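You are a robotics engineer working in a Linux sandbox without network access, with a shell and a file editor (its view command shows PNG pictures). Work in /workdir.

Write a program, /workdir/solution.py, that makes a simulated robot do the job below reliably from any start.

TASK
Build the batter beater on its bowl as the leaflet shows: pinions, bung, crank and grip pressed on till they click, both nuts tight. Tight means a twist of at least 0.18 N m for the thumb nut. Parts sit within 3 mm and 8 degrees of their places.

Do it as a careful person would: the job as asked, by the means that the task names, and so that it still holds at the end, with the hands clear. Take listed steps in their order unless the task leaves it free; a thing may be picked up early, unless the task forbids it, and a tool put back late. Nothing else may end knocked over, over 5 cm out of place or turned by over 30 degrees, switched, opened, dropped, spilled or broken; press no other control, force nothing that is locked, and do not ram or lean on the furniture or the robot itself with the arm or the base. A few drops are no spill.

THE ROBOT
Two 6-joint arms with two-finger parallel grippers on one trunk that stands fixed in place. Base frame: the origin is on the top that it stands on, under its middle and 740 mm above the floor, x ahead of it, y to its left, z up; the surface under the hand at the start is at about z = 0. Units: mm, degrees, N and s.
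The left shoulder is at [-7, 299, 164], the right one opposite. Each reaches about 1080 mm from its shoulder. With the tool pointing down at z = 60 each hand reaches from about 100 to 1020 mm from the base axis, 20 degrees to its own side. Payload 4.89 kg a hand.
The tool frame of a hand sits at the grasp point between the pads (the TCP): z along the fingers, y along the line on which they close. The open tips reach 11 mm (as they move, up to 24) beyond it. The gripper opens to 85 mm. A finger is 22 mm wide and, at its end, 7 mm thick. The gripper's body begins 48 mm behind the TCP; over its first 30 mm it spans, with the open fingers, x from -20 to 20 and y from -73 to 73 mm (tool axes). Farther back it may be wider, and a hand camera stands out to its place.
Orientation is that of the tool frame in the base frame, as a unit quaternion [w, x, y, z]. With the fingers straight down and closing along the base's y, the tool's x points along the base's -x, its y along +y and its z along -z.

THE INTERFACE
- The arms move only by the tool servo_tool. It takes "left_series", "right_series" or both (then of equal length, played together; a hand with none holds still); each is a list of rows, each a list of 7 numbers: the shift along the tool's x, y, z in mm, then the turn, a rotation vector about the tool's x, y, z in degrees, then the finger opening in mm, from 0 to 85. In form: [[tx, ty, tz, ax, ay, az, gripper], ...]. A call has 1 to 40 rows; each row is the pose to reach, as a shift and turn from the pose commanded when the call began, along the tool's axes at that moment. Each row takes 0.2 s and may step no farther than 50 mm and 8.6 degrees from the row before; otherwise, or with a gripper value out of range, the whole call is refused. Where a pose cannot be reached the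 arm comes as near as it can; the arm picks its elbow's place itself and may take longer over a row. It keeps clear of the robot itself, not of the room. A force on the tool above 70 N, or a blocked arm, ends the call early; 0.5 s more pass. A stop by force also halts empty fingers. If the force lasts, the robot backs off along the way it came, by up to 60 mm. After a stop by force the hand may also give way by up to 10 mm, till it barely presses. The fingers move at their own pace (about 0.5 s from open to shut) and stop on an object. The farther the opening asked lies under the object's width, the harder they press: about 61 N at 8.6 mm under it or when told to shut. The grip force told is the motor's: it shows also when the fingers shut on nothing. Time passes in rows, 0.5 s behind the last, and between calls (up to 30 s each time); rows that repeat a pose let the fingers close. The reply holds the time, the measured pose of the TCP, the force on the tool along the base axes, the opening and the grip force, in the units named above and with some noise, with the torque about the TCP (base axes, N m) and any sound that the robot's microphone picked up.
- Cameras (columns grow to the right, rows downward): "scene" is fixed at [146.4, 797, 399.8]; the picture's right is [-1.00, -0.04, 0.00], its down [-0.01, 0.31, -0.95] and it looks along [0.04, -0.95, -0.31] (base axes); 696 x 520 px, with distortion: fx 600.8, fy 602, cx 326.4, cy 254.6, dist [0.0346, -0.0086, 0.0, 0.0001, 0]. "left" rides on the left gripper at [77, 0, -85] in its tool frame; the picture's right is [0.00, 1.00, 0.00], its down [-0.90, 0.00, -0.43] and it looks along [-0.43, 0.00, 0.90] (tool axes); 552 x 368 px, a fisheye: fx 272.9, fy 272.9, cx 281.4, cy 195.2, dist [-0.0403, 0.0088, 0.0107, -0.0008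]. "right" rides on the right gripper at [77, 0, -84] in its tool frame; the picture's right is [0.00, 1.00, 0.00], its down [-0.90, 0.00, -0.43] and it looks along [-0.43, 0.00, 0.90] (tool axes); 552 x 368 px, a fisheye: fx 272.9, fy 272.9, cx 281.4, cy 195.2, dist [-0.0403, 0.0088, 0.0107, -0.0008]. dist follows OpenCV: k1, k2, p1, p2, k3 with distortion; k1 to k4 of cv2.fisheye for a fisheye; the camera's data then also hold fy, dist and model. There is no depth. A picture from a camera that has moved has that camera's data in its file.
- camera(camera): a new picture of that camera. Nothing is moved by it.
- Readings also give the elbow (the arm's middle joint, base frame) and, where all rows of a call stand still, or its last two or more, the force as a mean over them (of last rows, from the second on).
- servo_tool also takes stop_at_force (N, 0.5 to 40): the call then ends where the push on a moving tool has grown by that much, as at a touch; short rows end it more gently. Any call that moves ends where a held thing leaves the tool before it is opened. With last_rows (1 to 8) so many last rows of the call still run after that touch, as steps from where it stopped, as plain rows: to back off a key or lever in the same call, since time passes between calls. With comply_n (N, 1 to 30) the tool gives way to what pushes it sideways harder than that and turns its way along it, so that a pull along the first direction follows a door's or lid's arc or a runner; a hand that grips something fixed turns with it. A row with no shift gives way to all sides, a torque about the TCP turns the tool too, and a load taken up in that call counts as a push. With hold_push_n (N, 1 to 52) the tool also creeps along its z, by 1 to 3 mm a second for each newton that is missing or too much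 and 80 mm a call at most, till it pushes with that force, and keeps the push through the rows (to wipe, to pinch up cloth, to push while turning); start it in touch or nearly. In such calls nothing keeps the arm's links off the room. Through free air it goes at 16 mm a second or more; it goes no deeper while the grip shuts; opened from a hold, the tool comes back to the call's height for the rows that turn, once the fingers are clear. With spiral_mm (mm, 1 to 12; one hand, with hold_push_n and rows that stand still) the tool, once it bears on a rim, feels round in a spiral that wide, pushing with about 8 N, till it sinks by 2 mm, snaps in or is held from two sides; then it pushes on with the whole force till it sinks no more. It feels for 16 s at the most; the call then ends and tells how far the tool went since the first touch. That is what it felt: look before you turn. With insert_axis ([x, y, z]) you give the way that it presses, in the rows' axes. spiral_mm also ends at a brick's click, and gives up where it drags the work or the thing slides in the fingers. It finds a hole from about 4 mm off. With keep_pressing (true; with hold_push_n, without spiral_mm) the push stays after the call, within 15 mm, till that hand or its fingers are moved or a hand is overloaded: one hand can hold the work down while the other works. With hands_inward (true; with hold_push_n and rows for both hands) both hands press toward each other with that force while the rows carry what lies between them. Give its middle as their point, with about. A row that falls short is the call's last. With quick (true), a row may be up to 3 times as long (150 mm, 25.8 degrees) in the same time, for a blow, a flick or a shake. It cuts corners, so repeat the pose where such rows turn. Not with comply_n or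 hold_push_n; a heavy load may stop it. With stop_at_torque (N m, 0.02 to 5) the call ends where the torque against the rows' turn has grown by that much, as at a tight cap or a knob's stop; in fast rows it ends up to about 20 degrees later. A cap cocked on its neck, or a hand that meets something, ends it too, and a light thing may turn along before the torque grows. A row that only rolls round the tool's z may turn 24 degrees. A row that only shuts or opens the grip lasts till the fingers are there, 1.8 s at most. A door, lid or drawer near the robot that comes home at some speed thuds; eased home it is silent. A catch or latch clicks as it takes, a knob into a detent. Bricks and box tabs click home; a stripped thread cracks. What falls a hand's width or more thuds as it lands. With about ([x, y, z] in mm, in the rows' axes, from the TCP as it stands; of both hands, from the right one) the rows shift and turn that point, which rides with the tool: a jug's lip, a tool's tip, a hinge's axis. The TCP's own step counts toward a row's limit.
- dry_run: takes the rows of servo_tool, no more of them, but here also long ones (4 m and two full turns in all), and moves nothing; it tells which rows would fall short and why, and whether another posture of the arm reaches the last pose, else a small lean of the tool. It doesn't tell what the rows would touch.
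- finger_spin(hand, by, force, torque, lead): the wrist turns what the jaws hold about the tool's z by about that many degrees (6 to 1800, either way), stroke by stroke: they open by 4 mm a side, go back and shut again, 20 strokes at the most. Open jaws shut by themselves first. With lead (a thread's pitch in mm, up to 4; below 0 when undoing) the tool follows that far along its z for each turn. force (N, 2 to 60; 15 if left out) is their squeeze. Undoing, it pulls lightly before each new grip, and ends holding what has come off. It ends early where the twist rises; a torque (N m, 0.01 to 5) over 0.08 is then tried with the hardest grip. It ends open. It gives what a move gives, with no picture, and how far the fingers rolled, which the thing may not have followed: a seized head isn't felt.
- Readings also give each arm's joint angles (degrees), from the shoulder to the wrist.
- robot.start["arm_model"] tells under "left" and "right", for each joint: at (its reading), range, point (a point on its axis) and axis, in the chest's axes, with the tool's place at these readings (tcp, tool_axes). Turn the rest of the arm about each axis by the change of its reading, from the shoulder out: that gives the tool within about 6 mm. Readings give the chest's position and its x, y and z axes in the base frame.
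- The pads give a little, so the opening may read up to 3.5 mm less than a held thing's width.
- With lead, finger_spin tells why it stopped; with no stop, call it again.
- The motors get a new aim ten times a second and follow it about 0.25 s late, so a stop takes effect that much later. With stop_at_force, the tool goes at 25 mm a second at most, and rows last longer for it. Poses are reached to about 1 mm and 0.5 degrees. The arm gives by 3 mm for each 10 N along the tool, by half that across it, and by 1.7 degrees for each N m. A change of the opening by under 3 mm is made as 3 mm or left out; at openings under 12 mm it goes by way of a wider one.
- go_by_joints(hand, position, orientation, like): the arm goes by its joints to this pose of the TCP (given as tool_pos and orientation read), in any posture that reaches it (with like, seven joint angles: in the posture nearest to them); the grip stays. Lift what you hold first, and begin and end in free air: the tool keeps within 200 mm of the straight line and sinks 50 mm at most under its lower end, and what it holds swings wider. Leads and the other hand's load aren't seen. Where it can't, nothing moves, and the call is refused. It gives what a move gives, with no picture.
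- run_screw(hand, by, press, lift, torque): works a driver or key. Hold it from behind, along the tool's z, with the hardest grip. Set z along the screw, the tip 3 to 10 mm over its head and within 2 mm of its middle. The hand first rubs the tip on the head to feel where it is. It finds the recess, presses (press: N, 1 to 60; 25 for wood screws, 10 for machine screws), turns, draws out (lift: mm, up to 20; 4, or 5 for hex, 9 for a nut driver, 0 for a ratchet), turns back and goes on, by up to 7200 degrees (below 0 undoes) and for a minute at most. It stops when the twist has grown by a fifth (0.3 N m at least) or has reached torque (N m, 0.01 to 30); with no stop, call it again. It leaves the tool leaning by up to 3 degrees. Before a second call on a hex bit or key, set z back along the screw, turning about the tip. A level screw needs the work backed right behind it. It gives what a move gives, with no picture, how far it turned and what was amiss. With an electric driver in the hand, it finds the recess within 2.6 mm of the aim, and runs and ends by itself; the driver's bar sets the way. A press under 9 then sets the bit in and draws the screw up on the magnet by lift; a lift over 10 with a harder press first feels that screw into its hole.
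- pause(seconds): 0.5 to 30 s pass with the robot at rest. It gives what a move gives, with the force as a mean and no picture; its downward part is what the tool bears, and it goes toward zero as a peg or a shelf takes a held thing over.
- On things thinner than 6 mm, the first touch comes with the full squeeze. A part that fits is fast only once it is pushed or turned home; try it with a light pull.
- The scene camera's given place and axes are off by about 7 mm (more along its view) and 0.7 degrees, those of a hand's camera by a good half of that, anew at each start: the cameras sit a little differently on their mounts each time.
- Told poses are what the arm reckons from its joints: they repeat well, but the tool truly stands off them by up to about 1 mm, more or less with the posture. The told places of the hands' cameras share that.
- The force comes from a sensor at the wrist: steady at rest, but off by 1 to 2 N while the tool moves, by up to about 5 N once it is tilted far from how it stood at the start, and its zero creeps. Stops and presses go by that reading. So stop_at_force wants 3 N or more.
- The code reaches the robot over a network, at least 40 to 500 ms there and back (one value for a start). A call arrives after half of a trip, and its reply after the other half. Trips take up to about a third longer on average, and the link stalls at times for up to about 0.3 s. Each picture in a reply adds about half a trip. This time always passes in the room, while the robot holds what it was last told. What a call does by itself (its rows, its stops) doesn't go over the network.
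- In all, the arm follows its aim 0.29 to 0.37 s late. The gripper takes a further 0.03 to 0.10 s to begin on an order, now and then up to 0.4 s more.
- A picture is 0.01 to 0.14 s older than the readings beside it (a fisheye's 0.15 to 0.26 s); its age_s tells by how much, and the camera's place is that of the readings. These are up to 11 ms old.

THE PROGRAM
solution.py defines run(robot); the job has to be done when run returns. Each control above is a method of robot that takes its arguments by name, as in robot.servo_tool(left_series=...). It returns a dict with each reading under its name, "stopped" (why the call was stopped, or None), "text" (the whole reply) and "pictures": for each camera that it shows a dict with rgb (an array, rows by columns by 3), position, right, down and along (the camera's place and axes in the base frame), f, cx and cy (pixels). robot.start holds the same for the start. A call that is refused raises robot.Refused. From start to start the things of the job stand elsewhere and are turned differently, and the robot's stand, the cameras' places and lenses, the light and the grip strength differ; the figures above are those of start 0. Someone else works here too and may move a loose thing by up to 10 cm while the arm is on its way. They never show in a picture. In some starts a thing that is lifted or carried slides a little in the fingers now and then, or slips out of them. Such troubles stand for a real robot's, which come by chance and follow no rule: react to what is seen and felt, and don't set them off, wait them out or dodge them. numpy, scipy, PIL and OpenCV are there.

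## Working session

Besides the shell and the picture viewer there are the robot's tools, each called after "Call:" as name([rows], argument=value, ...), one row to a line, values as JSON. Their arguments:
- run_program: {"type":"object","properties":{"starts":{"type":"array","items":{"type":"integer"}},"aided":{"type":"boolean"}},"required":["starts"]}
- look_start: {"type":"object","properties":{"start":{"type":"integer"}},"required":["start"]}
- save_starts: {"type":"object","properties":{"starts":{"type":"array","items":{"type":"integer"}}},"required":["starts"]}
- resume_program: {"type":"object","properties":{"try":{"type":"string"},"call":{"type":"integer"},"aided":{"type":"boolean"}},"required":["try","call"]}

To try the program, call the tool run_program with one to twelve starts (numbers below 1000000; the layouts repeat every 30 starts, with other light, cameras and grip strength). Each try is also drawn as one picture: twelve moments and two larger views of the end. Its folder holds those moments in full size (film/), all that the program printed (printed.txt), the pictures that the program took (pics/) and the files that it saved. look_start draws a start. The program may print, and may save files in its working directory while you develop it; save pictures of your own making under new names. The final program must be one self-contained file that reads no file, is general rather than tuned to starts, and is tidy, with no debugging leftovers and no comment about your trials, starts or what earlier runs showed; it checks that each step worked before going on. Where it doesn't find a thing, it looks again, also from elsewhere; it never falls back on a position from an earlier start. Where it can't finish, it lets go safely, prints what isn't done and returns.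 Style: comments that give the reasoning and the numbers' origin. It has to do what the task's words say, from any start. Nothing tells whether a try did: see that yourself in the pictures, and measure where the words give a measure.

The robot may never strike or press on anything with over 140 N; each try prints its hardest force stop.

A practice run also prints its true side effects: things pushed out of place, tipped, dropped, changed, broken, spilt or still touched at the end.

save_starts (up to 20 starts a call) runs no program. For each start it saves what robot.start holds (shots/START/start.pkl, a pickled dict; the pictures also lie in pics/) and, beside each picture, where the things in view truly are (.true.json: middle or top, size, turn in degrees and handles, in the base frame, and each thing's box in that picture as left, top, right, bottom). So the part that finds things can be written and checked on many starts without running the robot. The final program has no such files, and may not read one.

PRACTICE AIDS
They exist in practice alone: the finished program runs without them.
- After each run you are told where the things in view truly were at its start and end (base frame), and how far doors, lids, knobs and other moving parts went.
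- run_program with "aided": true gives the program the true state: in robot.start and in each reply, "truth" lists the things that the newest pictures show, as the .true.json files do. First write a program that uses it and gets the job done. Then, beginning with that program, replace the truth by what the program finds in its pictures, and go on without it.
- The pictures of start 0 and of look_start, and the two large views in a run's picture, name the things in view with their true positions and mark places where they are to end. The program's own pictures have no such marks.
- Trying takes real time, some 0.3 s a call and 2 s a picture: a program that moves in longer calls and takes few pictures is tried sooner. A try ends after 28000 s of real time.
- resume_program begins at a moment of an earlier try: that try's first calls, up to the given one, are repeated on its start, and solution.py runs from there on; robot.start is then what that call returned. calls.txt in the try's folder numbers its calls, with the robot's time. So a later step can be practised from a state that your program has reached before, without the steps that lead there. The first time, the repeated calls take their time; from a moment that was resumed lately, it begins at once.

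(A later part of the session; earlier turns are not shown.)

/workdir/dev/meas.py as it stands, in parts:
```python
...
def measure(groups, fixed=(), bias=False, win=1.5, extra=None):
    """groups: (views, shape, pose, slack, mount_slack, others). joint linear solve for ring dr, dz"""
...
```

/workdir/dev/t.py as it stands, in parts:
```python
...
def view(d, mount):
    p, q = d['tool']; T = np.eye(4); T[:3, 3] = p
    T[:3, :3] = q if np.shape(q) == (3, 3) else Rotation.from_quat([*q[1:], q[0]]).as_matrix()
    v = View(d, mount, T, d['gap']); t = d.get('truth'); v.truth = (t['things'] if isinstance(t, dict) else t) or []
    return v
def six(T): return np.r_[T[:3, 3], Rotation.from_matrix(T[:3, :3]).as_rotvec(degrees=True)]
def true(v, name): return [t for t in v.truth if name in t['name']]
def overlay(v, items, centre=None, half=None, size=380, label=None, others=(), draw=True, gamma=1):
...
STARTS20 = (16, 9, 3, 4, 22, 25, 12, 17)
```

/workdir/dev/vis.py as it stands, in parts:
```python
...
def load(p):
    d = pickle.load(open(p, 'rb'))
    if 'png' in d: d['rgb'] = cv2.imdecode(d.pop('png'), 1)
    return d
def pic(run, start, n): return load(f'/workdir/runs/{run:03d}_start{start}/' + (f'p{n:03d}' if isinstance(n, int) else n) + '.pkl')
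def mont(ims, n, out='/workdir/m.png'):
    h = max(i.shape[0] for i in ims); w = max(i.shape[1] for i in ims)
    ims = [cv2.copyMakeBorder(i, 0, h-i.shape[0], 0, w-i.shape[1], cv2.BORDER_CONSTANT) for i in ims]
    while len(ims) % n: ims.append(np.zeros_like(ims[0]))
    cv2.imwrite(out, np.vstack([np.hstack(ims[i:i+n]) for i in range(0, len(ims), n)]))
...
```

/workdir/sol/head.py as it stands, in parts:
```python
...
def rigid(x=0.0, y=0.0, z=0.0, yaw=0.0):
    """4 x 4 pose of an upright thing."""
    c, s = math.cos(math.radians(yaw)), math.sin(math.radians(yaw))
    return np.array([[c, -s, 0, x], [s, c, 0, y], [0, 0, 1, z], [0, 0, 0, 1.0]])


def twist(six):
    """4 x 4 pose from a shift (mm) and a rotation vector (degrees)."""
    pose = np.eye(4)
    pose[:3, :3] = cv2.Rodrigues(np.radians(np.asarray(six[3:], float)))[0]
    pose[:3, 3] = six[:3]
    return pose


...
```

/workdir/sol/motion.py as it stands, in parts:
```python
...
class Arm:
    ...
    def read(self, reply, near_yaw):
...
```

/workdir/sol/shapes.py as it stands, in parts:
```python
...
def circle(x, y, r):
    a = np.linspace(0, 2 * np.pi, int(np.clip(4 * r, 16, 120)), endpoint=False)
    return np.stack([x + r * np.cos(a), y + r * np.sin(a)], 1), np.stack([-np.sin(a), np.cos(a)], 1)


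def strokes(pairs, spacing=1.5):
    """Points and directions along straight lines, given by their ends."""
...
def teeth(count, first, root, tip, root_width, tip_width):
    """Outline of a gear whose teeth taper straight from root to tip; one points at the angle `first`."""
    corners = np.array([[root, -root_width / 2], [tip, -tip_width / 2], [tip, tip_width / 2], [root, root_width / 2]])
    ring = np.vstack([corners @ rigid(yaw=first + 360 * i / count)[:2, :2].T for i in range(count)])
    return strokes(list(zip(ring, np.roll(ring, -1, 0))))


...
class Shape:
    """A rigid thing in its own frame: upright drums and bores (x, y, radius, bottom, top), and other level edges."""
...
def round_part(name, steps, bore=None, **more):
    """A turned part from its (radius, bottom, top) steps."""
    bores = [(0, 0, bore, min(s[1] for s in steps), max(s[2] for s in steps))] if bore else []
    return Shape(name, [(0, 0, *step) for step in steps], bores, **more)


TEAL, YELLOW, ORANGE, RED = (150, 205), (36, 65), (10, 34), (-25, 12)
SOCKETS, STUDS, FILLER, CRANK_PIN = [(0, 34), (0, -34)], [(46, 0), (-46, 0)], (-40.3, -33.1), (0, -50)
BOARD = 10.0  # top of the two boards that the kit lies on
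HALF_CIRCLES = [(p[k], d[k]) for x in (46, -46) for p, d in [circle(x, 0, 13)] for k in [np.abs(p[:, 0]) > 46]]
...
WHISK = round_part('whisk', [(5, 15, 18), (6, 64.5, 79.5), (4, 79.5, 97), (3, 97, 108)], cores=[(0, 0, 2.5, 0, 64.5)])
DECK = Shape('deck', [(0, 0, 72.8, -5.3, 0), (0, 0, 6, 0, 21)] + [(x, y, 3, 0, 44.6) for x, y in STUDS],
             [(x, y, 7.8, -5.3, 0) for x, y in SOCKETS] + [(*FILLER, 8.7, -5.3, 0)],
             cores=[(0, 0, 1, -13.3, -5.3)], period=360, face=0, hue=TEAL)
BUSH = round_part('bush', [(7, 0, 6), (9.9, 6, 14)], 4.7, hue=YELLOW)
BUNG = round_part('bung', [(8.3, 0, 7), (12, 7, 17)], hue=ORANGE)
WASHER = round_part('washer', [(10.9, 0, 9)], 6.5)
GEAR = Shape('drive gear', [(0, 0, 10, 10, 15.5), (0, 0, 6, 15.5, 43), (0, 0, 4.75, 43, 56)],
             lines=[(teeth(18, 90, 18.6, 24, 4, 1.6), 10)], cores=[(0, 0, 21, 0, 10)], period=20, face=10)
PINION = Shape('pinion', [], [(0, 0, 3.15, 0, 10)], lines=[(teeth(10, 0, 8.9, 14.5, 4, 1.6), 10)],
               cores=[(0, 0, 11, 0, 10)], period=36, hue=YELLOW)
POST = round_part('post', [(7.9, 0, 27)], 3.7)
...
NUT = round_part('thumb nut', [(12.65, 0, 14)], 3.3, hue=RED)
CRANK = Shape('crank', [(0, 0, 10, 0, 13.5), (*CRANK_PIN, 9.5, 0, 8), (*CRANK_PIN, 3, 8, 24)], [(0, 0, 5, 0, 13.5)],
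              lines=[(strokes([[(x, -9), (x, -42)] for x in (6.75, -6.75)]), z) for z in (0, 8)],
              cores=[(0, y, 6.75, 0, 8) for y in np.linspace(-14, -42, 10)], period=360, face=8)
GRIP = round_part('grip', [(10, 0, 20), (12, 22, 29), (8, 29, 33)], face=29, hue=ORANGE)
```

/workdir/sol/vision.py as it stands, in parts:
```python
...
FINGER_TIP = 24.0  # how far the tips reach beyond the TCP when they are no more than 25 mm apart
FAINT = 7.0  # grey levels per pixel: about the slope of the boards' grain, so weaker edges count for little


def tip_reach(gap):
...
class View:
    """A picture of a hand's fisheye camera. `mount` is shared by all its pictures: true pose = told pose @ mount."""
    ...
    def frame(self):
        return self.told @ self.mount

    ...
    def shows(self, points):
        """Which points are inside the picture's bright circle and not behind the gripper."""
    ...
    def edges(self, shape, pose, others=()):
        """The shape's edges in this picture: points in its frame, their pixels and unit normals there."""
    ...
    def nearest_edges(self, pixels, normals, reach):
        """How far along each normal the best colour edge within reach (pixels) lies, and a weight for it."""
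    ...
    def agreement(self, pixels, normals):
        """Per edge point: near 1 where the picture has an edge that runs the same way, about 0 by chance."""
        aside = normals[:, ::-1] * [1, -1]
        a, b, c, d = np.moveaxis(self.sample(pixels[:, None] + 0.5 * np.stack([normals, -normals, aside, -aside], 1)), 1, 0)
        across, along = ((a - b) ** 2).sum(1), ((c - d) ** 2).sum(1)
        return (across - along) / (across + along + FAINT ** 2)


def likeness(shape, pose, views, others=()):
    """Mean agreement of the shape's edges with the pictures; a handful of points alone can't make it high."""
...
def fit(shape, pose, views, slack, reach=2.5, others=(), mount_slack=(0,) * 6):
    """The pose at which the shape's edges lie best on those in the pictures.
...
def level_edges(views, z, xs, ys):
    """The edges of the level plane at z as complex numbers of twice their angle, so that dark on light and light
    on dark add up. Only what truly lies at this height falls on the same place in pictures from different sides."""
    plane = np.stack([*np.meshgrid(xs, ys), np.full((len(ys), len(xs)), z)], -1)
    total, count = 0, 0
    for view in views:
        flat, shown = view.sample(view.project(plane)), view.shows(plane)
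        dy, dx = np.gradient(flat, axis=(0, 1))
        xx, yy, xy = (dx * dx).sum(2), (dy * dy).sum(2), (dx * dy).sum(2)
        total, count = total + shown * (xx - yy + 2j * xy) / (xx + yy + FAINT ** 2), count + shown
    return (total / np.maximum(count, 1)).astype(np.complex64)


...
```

```bash
cd /workdir && python3 - <<'E'
import re
p='sol/shapes.py'; s=open(p).read()
s=s.replace("""DECK = Shape('deck', [(0, 0, 72.8, -5.3, 0), (0, 0, 6, 0, 21)] + [(x, y, 3, 0, 44.6) for x, y in STUDS],
             [(x, y, 7.8, -5.3, 0) for x, y in SOCKETS] + [(*FILLER, 8.7, -5.3, 0)],
             cores=[(0, 0, 1, -13.3, -5.3)], period=360, face=0, hue=TEAL)""","""DECK = Shape('deck', [(0, 0, 73, -5.3, 0), (0, 0, 6, 0, 21)] + [(x, y, 3, 0, 43) for x, y in STUDS],
             [(x, y, 8, -5.3, 0) for x, y in SOCKETS] + [(*FILLER, 9, -5.3, 0)],
             cores=[(0, 0, 1, -13.3, -5.3)], period=360, face=0, hue=TEAL)""").replace("(-40.3, -33.1)","(-40, -33)")
open(p,'w').write(s)
E
cd dev && cat > t3.py <<'E'
from meas import *
import t as T
cal = pickle.load(open('cal20r.pkl', 'rb'))
src = open('/workdir/sol/vision.py').read()
for g in (1, 1.6, 2.2):
    def ne(self, pixels, normals, reach):
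        steps = np.arange(-reach - 1, reach + 1.01, 0.5)
        line = pixels[:, None] + steps[:, None] * normals[:, None]
        aside = (normals[:, ::-1] * [1, -1])[:, None]
        if not hasattr(self, 'lin'): self.lin = cv2.GaussianBlur((self.picture['rgb'].astype(np.float32)/255)**g, (0, 0), 0.6)
        profile = sum(cv2.remap(self.lin, (line + k * aside).astype(np.float32), None, cv2.INTER_CUBIC) for k in (-0.8, 0, 0.8)) / 3
        profile = profile*255/g*(np.maximum(profile.mean(1, keepdims=True), 0)+0.02**g)**(1/g-1)
        slope, steps = np.linalg.norm(profile[:, 2:] - profile[:, :-2], axis=2), steps[1:-1]
        before, middle, after = slope[:, :-2], slope[:, 1:-1], slope[:, 2:]
        merit = ((middle >= before) & (middle >= after)) * np.sqrt(middle) * np.exp(-(steps[1:-1] / reach) ** 2)
        best = np.arange(len(pixels)), merit.argmax(1)
        between = 0.5 * (before[best] - after[best]) / np.minimum(before[best] - 2 * middle[best] + after[best], -1e-6)
        weight = (merit[best] > 0) * middle[best] ** 2 / (middle[best] ** 2 + (1.5 * FAINT) ** 2)
        return steps[1:-1][best[1]] + 0.5 * np.clip(between, -1, 1), weight
    View.nearest_edges = ne; G = []; print('gamma', g); E = []
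    for s in STARTS20:
        mount = cal[s].copy(); V = [view(pic(20, s, n), mount) for n in range(9)]; t = true(V[1], 'gear deck')[0]
        D = fit(DECK, rigid(*t['centre'][:2], 23.3, t['yaw']+90), V[1:6], (2, 2, 0.01, 0, 0, 2), mount_slack=(4, 4, 4, .6, .6, .6))
        G.append((V[1:8], DECK, D, (2, 2, 0.01, 0, 0, 2), (4, 4, 4, .6, .6, .6), ()))
        E.append([six(np.linalg.inv(D) @ fit(DECK, D, [v], (2, 2, 2, 0, 0, 2)))[[0, 1, 2, 5]] for v in V[1:8]])
    print(np.mean(E, 0).T, np.std(E, 0).mean(0))
    measure(G, fixed=[('dz', (0, 73, 0.0))], bias=True)
E
python3 t3.py | grep -v side
```

```text
gamma 1
[[-0.51  0.04  0.02  0.07 -0.08 -0.39 -0.28]
 [ 0.27  0.02  0.02 -0.12  0.06 -0.01 -0.11]
 [-1.09  0.04 -0.18  0.05  0.04 -0.08  0.6 ]
 [ 0.29 -0.02  0.03 -0.01  0.01  0.18  0.09]] [0.13 0.16 0.22 0.07]
  (0, 6, 0.0)              n  713 w 0.65 res 0.21 dr -0.15±0.04 dz +0.37±0.10
  (0, 6, 21.0)             n 1302 w 0.86 res 0.33 dr +0.11±0.02 dz +0.07±0.07
  (0, 73, -5.3)            n  983 w 0.67 res 0.41 dr -0.56±0.23 dz -1.49±0.17 bias -0.19
  (0, 73, 0.0)             n 6315 w 0.82 res 0.15 dr -0.07±0.04 dz +0.00±0.00 bias -0.17
  (34, 8, -5.3)            n 1928 w 0.76 res 0.39 dr +0.32±0.02 dz +1.05±0.12
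  (34, 8, 0.0)             n 3375 w 0.90 res 0.19 dr -0.06±0.01 dz +0.09±0.04
  (46, 3, 0.0)             n 1068 w 0.70 res 0.16 dr -0.17±0.02 dz +0.53±0.08
  (46, 3, 43.0)            n 1680 w 0.76 res 0.66 dr +0.02±0.02 dz -0.57±0.06
  (52, 9, -5.3)            n 1013 w 0.69 res 0.72 dr +0.38±0.04 dz -0.07±0.14
  (52, 9, 0.0)             n 2016 w 0.91 res 0.22 dr -0.06±0.01 dz +0.23±0.05
gamma 1.6
[[-0.55  0.03  0.02  0.07 -0.05 -0.33 -0.33]
 [ 0.29  0.03  0.03 -0.1   0.06 -0.12 -0.15]
 [-1.13 -0.01 -0.17  0.05  0.14  0.03  0.42]
 [ 0.33 -0.04  0.04 -0.02 -0.04  0.15  0.11]] [0.14 0.16 0.23 0.06]
  (0, 6, 0.0)              n  713 w 0.62 res 0.19 dr -0.07±0.04 dz +0.11±0.10
  (0, 6, 21.0)             n 1303 w 0.85 res 0.34 dr +0.04±0.02 dz -0.12±0.07
  (0, 73, -5.3)            n  983 w 0.65 res 0.43 dr -0.46±0.24 dz -1.99±0.17 bias -0.32
  (0, 73, 0.0)             n 6316 w 0.81 res 0.17 dr -0.08±0.05 dz +0.00±0.00 bias -0.17
  (34, 8, -5.3)            n 1928 w 0.72 res 0.35 dr +0.38±0.02 dz +1.54±0.15
  (34, 8, 0.0)             n 3377 w 0.89 res 0.15 dr +0.08±0.01 dz -0.09±0.04
  (46, 3, 0.0)             n 1068 w 0.70 res 0.16 dr -0.07±0.02 dz +0.27±0.08
  (46, 3, 43.0)            n 1680 w 0.76 res 0.68 dr -0.07±0.02 dz -0.65±0.06
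  (52, 9, -5.3)            n 1012 w 0.64 res 0.73 dr +0.53±0.04 dz -0.07±0.15
  (52, 9, 0.0)             n 2016 w 0.90 res 0.18 dr +0.09±0.01 dz +0.00±0.05
gamma 2.2
[[-0.63  0.03  0.02  0.06 -0.   -0.27 -0.39]
 [ 0.35  0.02  0.03 -0.11  0.07 -0.21 -0.17]
 [-1.23 -0.04 -0.1   0.03  0.24  0.07  0.24]
 [ 0.4  -0.06  0.08 -0.03 -0.07  0.15  0.13]] [0.15 0.17 0.23 0.07]
  (0, 6, 0.0)              n  713 w 0.61 res 0.19 dr -0.01±0.04 dz -0.19±0.10
  (0, 6, 21.0)             n 1304 w 0.83 res 0.36 dr -0.01±0.02 dz -0.31±0.07
  (0, 73, -5.3)            n  982 w 0.65 res 0.44 dr -0.30±0.24 dz -2.40±0.18 bias -0.52
  (0, 73, 0.0)             n 6314 w 0.81 res 0.20 dr -0.04±0.05 dz +0.00±0.00 bias -0.20
  (34, 8, -5.3)            n 1928 w 0.69 res 0.31 dr +0.43±0.02 dz +1.99±0.16
  (34, 8, 0.0)             n 3378 w 0.89 res 0.13 dr +0.19±0.01 dz -0.30±0.04
  (46, 3, 0.0)             n 1068 w 0.69 res 0.16 dr +0.01±0.02 dz +0.03±0.08
  (46, 3, 43.0)            n 1680 w 0.74 res 0.70 dr -0.14±0.02 dz -0.78±0.06
  (52, 9, -5.3)            n 1012 w 0.60 res 0.68 dr +0.63±0.04 dz -0.05±0.15
  (52, 9, 0.0)             n 2016 w 0.90 res 0.16 dr +0.21±0.01 dz -0.22±0.04
```

```bash
cd /workdir && python3 - <<'E'
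p='sol/shapes.py'; s=open(p).read()
s=s.replace("""             [(x, y, 8, -5.3, 0) for x, y in SOCKETS] + [(*FILLER, 9, -5.3, 0)],
""","""             lines=[(circle(x, y, 8), 0) for x, y in SOCKETS] + [(circle(*FILLER, 9), 0)],
""")
open(p,'w').write(s)
E
cd dev && cat >> t.py <<'E'
KIT = [(BUSH, 5, -164), (BUSH, 5, -230), (PINION, 63, -164), (PINION, 63, -230), (POST, 121, -164), (POST, 121, -230), (NUT, 5, -296), (NUT, 63, -296),
       (WASHER, 121, -296), (GEAR, 188, -168), (GRIP, 185, -238), (BUNG, 185, -298), (CRANK, 258, -180)]
def kit(s): return [(sh, rigid(x, y+(50 if s == 4 else 0), 10)) for sh, x, y in KIT]
def left20(s):
    mount = np.eye(4); V = [view(pic(20, s, n), mount) for n in range(9, 13)]
    sel = [(sh, P) for sh, P in kit(s) if sh in (BUSH, POST, NUT, WASHER, BUNG)]
    ALL = Shape('all', [(x+P[0, 3], y+P[1, 3], r, a, b) for sh, P in sel for x, y, r, a, b in sh.drums], [(x+P[0, 3], y+P[1, 3], r, a, b) for sh, P in sel for x, y, r, a, b in sh.bores])
    best = []
    for dx in (-4, 0, 4):
        for dy in (-4, 0, 4):
            mount[:] = twist([dx, dy, 0, 0, 0, 0]); fit(ALL, rigid(z=10), V[:2], (0.01, 0, 0, 0, 0, 0), reach=5, mount_slack=(4, 4, 4, .6, .6, .6)); best.append((likeness(ALL, rigid(z=10), V[:2]), mount.copy()))
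    mount[:] = max(best, key=lambda b: b[0])[1]
    fit(ALL, rigid(z=10), V, (0.01, 0, 0, 0, 0, 0), reach=8, mount_slack=(4, 4, 4, .6, .6, .6))
    return V
E
cat > t4.py <<'E'
from t import *
cal = {}
for s in STARTS20:
    V = left20(s); cal[s] = V[0].mount; print(s, six(cal[s]))
pickle.dump(cal, open('cal20l.pkl', 'wb'))
ims = []
for s in (16, 22):
    V = [view(pic(20, s, n), cal[s]) for n in range(9, 13)]
    for k, vi in ((1, 2), (3, 3), (5, 3), (7, 3), (8, 3), (9, 1), (10, 3), (11, 3), (12, 2), (8, 2)):
        sh, P = kit(s)[k]; P = fit(sh, P, V, (1, 1, 0, 0, 0, 3*bool(sh.period)))
        ims.append(overlay(V[vi], [(sh, P)], label=f'{s} {sh.name} {likeness(sh, P, [V[vi]]):.2f}', gamma=0.8))
mont(ims, 5)
E
python3 t4.py
```

```text
16 [-1.88  3.88  2.3  -0.1   0.16 -0.07]
9 [-3.42  2.38 -1.97  0.17  0.1  -0.03]
3 [-3.37 -1.12 -0.15  0.   -0.04  0.68]
4 [ 1.76 -2.27 -1.03 -0.09 -0.3  -0.43]
22 [-5.37 -1.96  7.44 -0.13  0.68 -0.41]
25 [-3.19  3.11 -4.96 -0.2   0.06  0.2 ]
12 [ 1.66 -2.29  9.72  0.05  0.34  0.07]
17 [-2.69  1.15 -0.15  0.08 -0.11  0.36]
```

View /workdir/m.png

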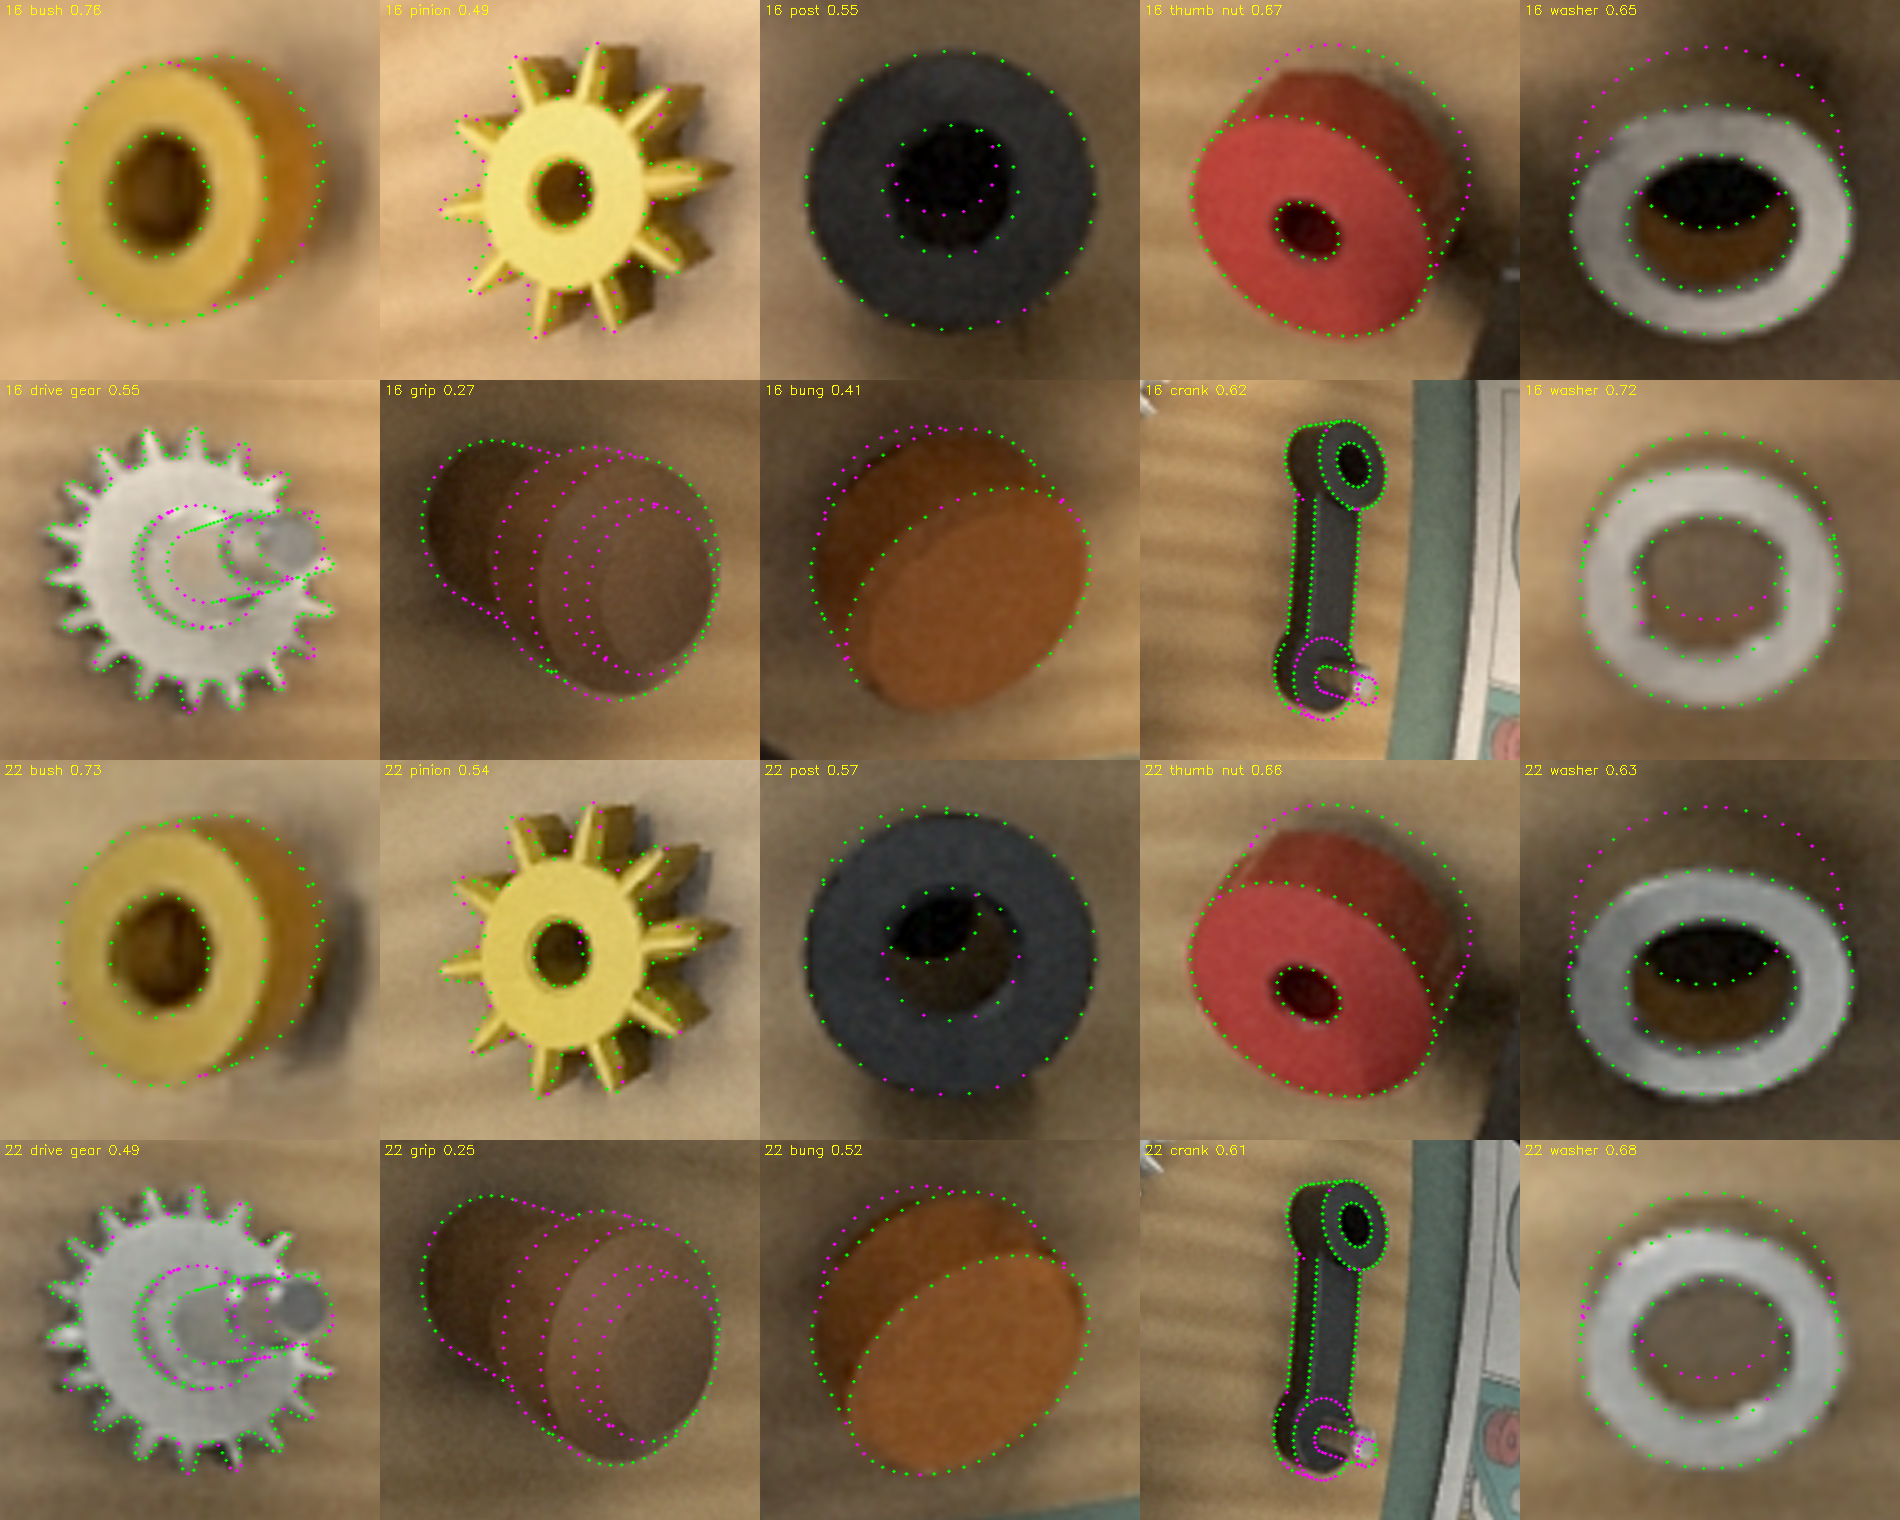

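```bash
cd /workdir/dev && cat >> t.py <<'E'
def left0():
    mount = np.eye(4); V = [view(pic(11, 0, f'cal{i}'), mount) for i in range(5)]
    D = fit(DECK, rigid(156, -13.5, 93.5, 2), V, (5, 5, 0.01, 0, 0, 5), reach=12, mount_slack=(4, 4, 6, .6, .6, .6))
    return mount, D
E
cat > t5.py <<'E'
from t import *
mount, D = left0(); print(six(mount), six(D))
cal = pickle.load(open('cal20l.pkl', 'rb')); ims = []
L = [(14, 'washer_shut', GRIP, 185, -238), (14, 'post0_shut', GRIP, 185, -238), (19, 'crank_shut', GRIP, 185, -238), (19, 'grip_shut', GRIP, 185, -238), (19, 'grip_hover', GRIP, 185, -238),
     (13, 'bung_shut', GRIP, 185, -238), (13, 'bung_shut', BUNG, 185, -298), (13, 'bung_shut', WASHER, 121, -296), (14, 'gear_shut', CRANK, 258, -180), (19, 'crank_shut', CRANK, 258, -180),
     (14, 'gear_shut', GEAR, 188, -168), (13, 'bung_shut', GEAR, 188, -168), (15, 'nut0_shut', NUT, 63, -296), (15, 'nut0_shut', NUT, 5, -296), (12, 'bush0_shut', BUSH, 5, -164)]
for r, n, sh, x, y in L:
    v = view(pic(r, 0, n), mount); P = rigid(x, y, 10)
    im = overlay(v, [(sh, P)], label=f'{n} {sh.name}', gamma=0.7, draw=False); ims.append(im)
mont(ims, 5)
E
python3 t5.py
```

```text
[ 0.05 -1.37 -6.83 -0.16  0.49  0.24] [155.69 -13.73  93.5    0.     0.     1.83]
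```

View /workdir/m.png

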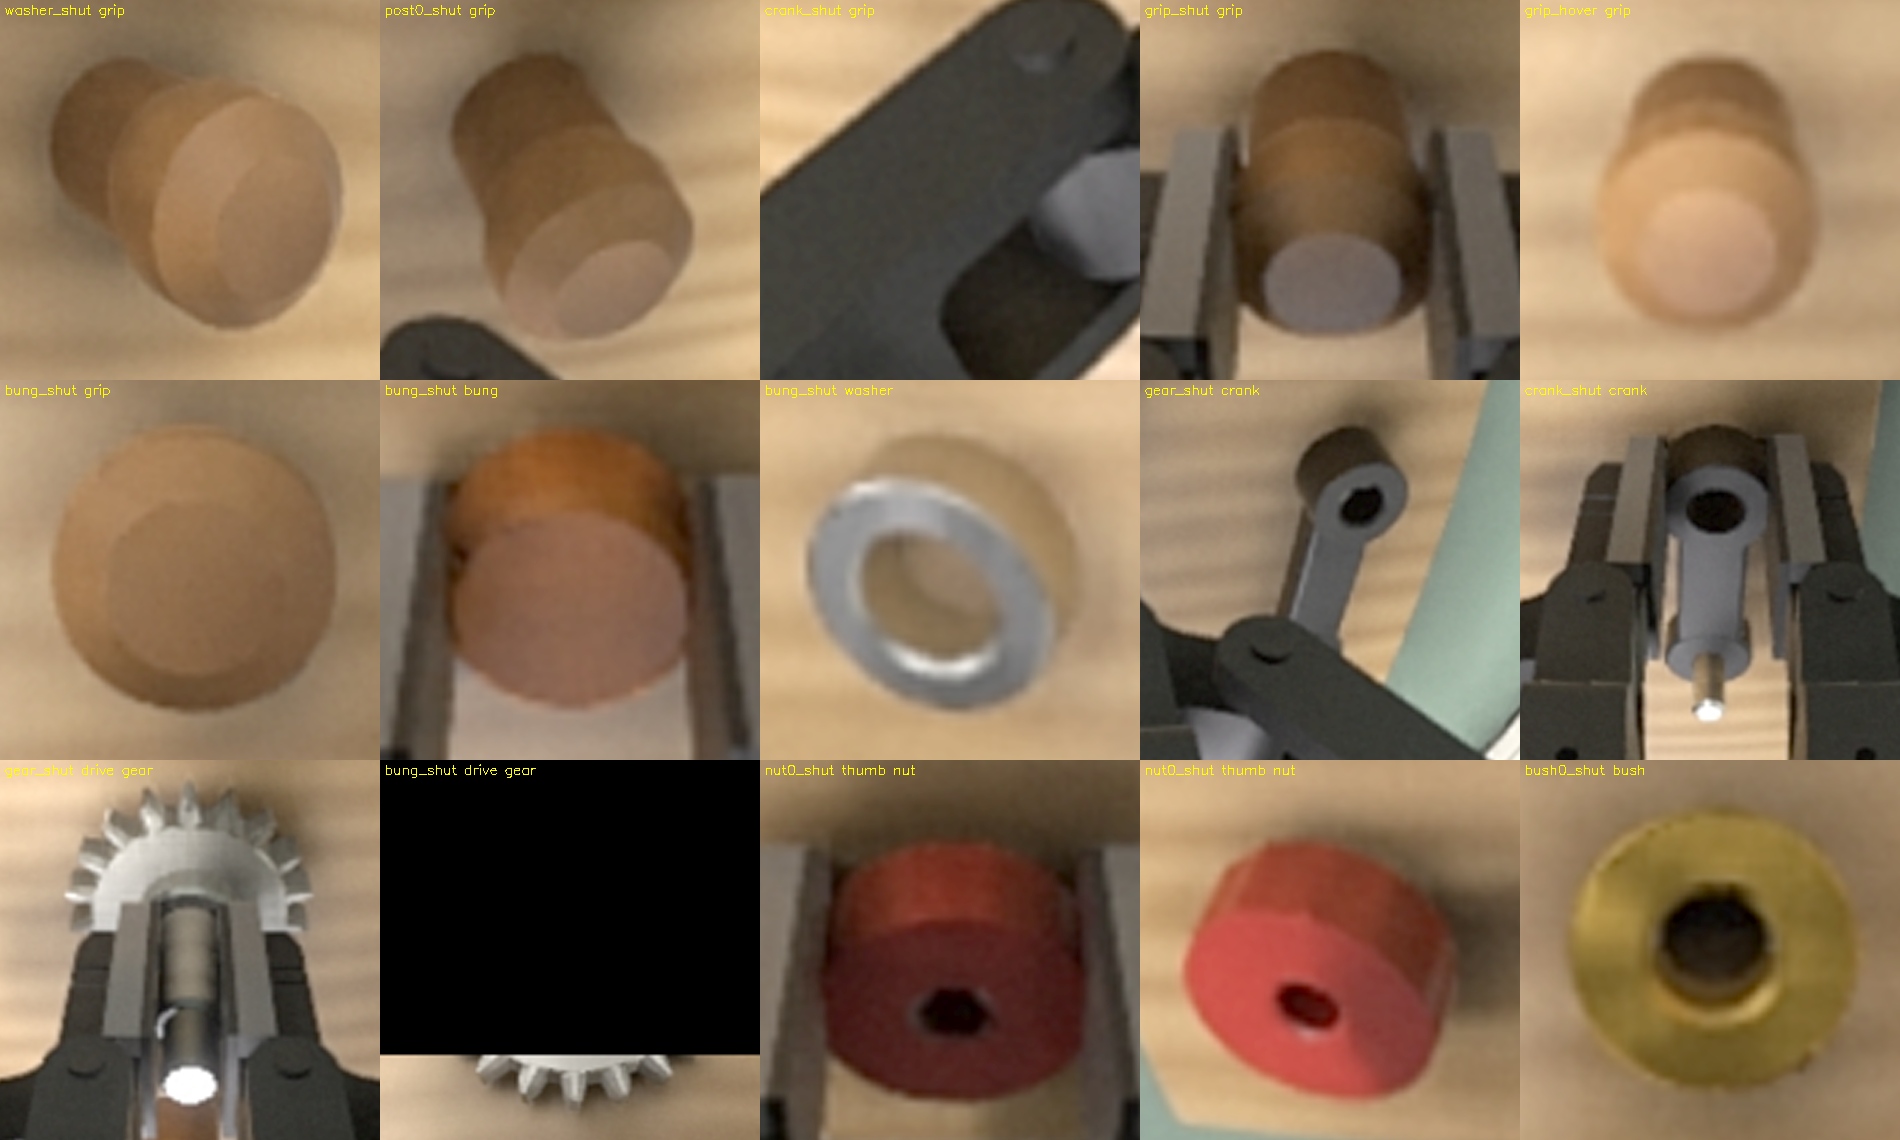

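```bash
cd /workdir && python3 - <<'E'
p='sol/vision.py'; s=open(p).read()
s=s.replace("""FAINT = 7.0  # grey levels per pixel: about the slope of the boards' grain, so weaker edges count for little

""","""

def faint(colours):
    \"\"\"Slope (levels per pixel) under which an edge counts for little: that of the boards' grain, 4 % of the light.\"\"\"
    return 0.04 * (colours.mean(-1) + 30)

""")
s=s.replace("middle[best] ** 2 / (middle[best] ** 2 + (1.5 * FAINT) ** 2)","middle[best] ** 2 / (middle[best] ** 2 + (1.5 * faint(profile.mean(1))) ** 2)")
s=s.replace("(across + along + FAINT ** 2)","(across + along + faint((a + b) / 2) ** 2)").replace("(xx + yy + FAINT ** 2)","(xx + yy + faint(flat) ** 2)")
open(p,'w').write(s)
E
cd dev && cat > t6.py <<'E'
from t import *
from scipy.optimize import minimize
mount, D = left0(); cal = pickle.load(open('cal20l.pkl', 'rb'))
order = ['bush0', 'bush1', 'bung', 'washer', 'gear', 'pin0', 'pin1', 'post0', 'post1', 'nut0', 'nut1', 'crank', 'grip']
runof = dict(bush0=12, bush1=12, bung=13, washer=14, gear=14, pin0=14, pin1=14, post0=14, post1=14, nut0=15, nut1=19, crank=19, grip=19)
def views0(tag):
    V = [view(pic(11, 0, 'board'), mount)]
    for t in order[:order.index(tag)+1]:
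        V += [view(pic(runof[t], 0, t+'_hover'), mount)] + ([view(pic(runof[t], 0, t+'_shut'), mount)] if t != tag else [])
    return V
def data(tag, k):
    sh, P = kit(0)[k]; V = [v for v in views0(tag) if v.shows(P[None, :3, 3]+[0, 0, 10])[0]]
    V.sort(key=lambda v: np.linalg.norm(v.frame[:3, 3]-P[:3, 3])); G = [(V[:6], P)]
    for s in (16, 22, 9, 4): G.append(([view(pic(20, s, n), cal[s]) for n in (10, 11, 12)], kit(s)[k][1]))
    return G
def sharp(sh, P, V):
    tot = n = 0
    for v in V:
        _, px, nn = v.edges(sh, P)
        if len(px): off, w = v.nearest_edges(px, nn, 1.5); tot += (w*np.exp(-(off/0.5)**2/2)*np.clip(v.agreement(px, nn)+0.3, 0, 1)).sum(); n += len(px)
    return tot/max(n, 1)
def tune(name, make, p, G, steps=(1, 0.5, 0.25, 0.12)):
    p = np.array(p, float)
    for st in steps:
        sh = make(*p); G = [(V, fit(sh, P, V, (1, 1, 0, 0, 0, 3*bool(sh.period)))) for V, P in G]
        f = lambda q: (lambda sh: np.mean([sharp(sh, P, V) for V, P in G]))(make(*q)); best = f(p)
        for it in range(2):
            for i in range(len(p)):
                for sg in (1, -1):
                    while True:
                        q = p.copy(); q[i] += sg*st; v = f(q)
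                        if v <= best: break
                        p, best = q, v
    sh = make(*p); print(name, p, round(best, 3), [round(float(likeness(sh, P, V)), 2) for V, P in G], G[0][1][:2, 3], flush=True)
if __name__ == '__main__':
    tune('bush r z0 top bore', lambda r, z, h, b: round_part('', [(7, 0, z), (r, z, h)], b), (9.9, 6, 14, 4.7), data('bush1', 1))
    tune('bung r z0 top', lambda r, z, h: round_part('', [(8.3, 0, z), (r, z, h)]), (12, 8, 17), data('bung', 11))
    tune('washer r h bore', lambda r, h, b: round_part('', [(r, 0, h)], b), (10.9, 9, 6.5), data('washer', 8))
    tune('post r h bore', lambda r, h, b: round_part('', [(r, 0, h)], b), (7.9, 27, 3.7), data('post0', 5))
    tune('nut r z0 h bore', lambda r, z, h, b: round_part('', [(8, 0, z), (r, z, h)], b), (12.65, 4, 14, 3.3), data('nut0', 7))
    tune('pinion root tip w0 w1 h bore', lambda r, t, a, b, h, o: Shape('', [], [(0, 0, o, 0, h)], lines=[(teeth(10, 0, r, t, a, b), h)], cores=[(0, 0, 11, 0, h)], period=36), (8.9, 14.5, 3, 1, 10, 3.15), data('pin0', 3))
    tune('gear root tip w0 w1 h hubr hubz z2 top', lambda r, t, a, b, h, hr, hz, z2, top: Shape('', [(0, 0, hr, h, hz), (0, 0, 6, hz, z2), (0, 0, 4.75, z2, top)], lines=[(teeth(18, 90, r, t, a, b), h)], cores=[(0, 0, 21, 0, h)], period=20), (18.6, 24, 3.2, 1.2, 10, 10, 15.5, 43, 56), data('gear', 9))
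    def grip(r0, r1, z1, r2, z2, r3, z3):
        prof = lambda z: np.interp(z, [0, z1, z2, z3], [r0, r1, r2, r3]); zs = np.linspace(0, z3, 9)
        return Shape('', [], lines=[(circle(0, 0, r), z) for r, z in ((r0, 0), (r1, z1), (r2, z2), (r3, z3))], cores=[(0, 0, min(prof(a), prof(b)), a, b) for a, b in zip(zs, zs[1:])])
    tune('grip r0 r1 z1 r2 z2 r3 z3', grip, (9, 10, 15, 12, 28, 7, 33), data('grip', 10))
    def crank(r, h, b, w, a0, a1, br, b0, b1, top):
        return Shape('', [(0, 0, r, 0, h), (0, -50, br, b0, b1), (0, -50, 3, b1, top)], [(0, 0, b, 0, h)], lines=[(strokes([[(x, -9), (x, -42)] for x in (w, -w)]), z) for z in (a0, a1)], cores=[(0, y, w, a0, a1) for y in np.linspace(-14, -42, 10)], period=360)
    tune('crank r h bore w a0 a1 br b0 b1 top', crank, (10, 13.5, 5, 6.75, 0, 10, 9.5, 0, 10, 24), data('crank', 12), steps=(2, 1, 0.5, 0.25))
E
time python3 t6.py
```

```text
bush r z0 top bore [ 9.77  5.62 14.12  4.82] 0.633 [0.6, 0.77, 0.75, 0.78, 0.76] [   5.13 -230.16]
bung r z0 top [11.88  7.64 16.88] 0.59 [0.72, 0.73, 0.74, 0.7, 0.75] [ 184.69 -297.93]
washer r h bore [10.77  9.37  6.75] 0.617 [0.77, 0.78, 0.73, 0.76, 0.8] [ 120.76 -295.98]
post r h bore [ 7.9  27.62  3.58] 0.661 [0.85, 0.84, 0.84, 0.81, 0.82] [ 120.94 -229.65]
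nut r z0 h bore [12.65  5.   14.12  3.3 ] 0.707 [0.86, 0.85, 0.85, 0.83, 0.82] [  62.5  -295.91]
pinion root tip w0 w1 h bore [ 9.27 12.99  1.88  1.13 10.37  3.27] 0.612 [0.63, 0.67, 0.71, 0.67, 0.72] [  62.97 -229.62]
gear root tip w0 w1 h hubr hubz z2 top [18.85 24.    4.32  1.7   9.88  9.88 16.88 43.25 55.75] 0.554 [0.56, 0.64, 0.62, 0.63, 0.7] [ 188.26 -168.53]
grip r0 r1 z1 r2 z2 r3 z3 [10.    9.   15.   11.5  29.12  7.   33.25] 0.457 [0.6, 0.61, 0.59, 0.5, 0.65] [ 185.94 -238.48]
crank r h bore w a0 a1 br b0 b1 top [ 9.75 13.75  4.75  6.75  2.    9.25  7.75  0.75  8.25 24.75] 0.586 [0.67, 0.7, 0.7, 0.68, 0.71] [ 258.67 -181.07]<string>:175: RuntimeWarning: invalid value encountered in divide

real	0m19.103s
user	0m19.037s
sys	0m0.184s
```

```bash
cd /workdir && python3 - <<'E'
p='sol/shapes.py'; s=open(p).read()
i=s.index("BUSH = round_part"); 
s=s[:i]+'''BUSH = round_part('bush', [(7, 0, 5.7), (9.8, 5.7, 14.1)], 4.8, hue=YELLOW)
BUNG = round_part('bung', [(8.3, 0, 7.6), (11.9, 7.6, 17)], hue=ORANGE)
WASHER = round_part('washer', [(10.8, 0, 9.2)], 6.7)
GEAR = Shape('drive gear', [(0, 0, 10, 10, 16.5), (0, 0, 6, 16.5, 43), (0, 0, 4.75, 43, 56)],
             lines=[(teeth(18, 90, 18.8, 24, 4.2, 1.6), 10)], cores=[(0, 0, 21, 0, 10)], period=20, face=10)
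PINION = Shape('pinion', [], [(0, 0, 3.25, 0, 10.2)], lines=[(teeth(10, 0, 9.25, 13.6, 2.1, 1), 10.2)],
               cores=[(0, 0, 11, 0, 10.2)], period=36, hue=YELLOW)
POST = round_part('post', [(7.9, 0, 27.3)], 3.6)
BRIDGE = Shape('bridge', [], [(x, y, 3.3, 0, 9) for x, y in STUDS] + [(0, 0, 6.2, 0, 9)],
               lines=[(line, z) for z in (0, 9) for line in HALF_CIRCLES + [strokes([[(-46, y), (46, y)] for y in (13, -13)])]],
               cores=[(x, 0, 13, 0, 9) for x in np.linspace(-46, 46, 24)], period=180, hue=TEAL)
NUT = round_part('thumb nut', [(8, 0, 5), (12.65, 5, 14)], 3.3, hue=RED)
CRANK = Shape('crank', [(0, 0, 9.8, 0, 13.8), (*CRANK_PIN, 7.8, 0, 9), (*CRANK_PIN, 3, 9, 24.5)], [(0, 0, 4.8, 0, 13.8)],
              lines=[(strokes([[(x, -9), (x, -43)] for x in (6.75, -6.75)]), z) for z in (1.5, 9)],
              cores=[(0, y, 6.75, 1.5, 9) for y in np.linspace(-14, -42, 10)], period=360, face=9)
GRIP = Shape('grip', [], lines=[(circle(0, 0, r), z) for r, z in ((10, 0), (9, 15), (11.7, 29), (7, 33.3))],
             cores=[(0, 0, *step) for step in ((9.6, 0, 5), (9, 5, 19), (9.8, 19, 23), (10.6, 23, 26), (11.2, 26, 29), (7, 29, 33.3))],
             face=29, hue=ORANGE)
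'''
open(p,'w').write(s)
E
cd dev && cat > t5.py <<'E'
from t import *
mount, D = left0(); ims = []
L = [(14, 'washer_shut', GRIP, 185, -238), (14, 'post0_shut', GRIP, 185, -238), (19, 'grip_shut', GRIP, 185, -238), (19, 'grip_hover', GRIP, 185, -238), (14, 'pin0_shut', PINION, 63, -230),
     (14, 'gear_shut', CRANK, 258, -180), (19, 'crank_shut', CRANK, 258, -180), (19, 'crank_hover', CRANK, 258, -180), (13, 'bung_shut', CRANK, 258, -180), (14, 'gear_shut', GEAR, 188, -168),
     (15, 'bridge_hover', BRIDGE, 262, 200), (15, 'bridge_shut', BRIDGE, 262, 200), (12, 'bush0_shut', BUSH, 5, -230), (14, 'post0_shut', POST, 121, -230), (14, 'washer_shut', WASHER, 121, -296)]
for r, n, sh, x, y in L:
    v = view(pic(r, 0, n), mount); P = fit(sh, rigid(x, y, 10, 90*(sh is BRIDGE)), [v], (1, 1, 0, 0, 0, 3*bool(sh.period)))
    ims.append(overlay(v, [(sh, P)], label=f'{n} {sh.name} {likeness(sh, P, [v]):.2f} {P[:2, 3].round(1)}', gamma=0.7))
mont(ims, 5)
E
python3 t5.py
```

```text
(no output)
```

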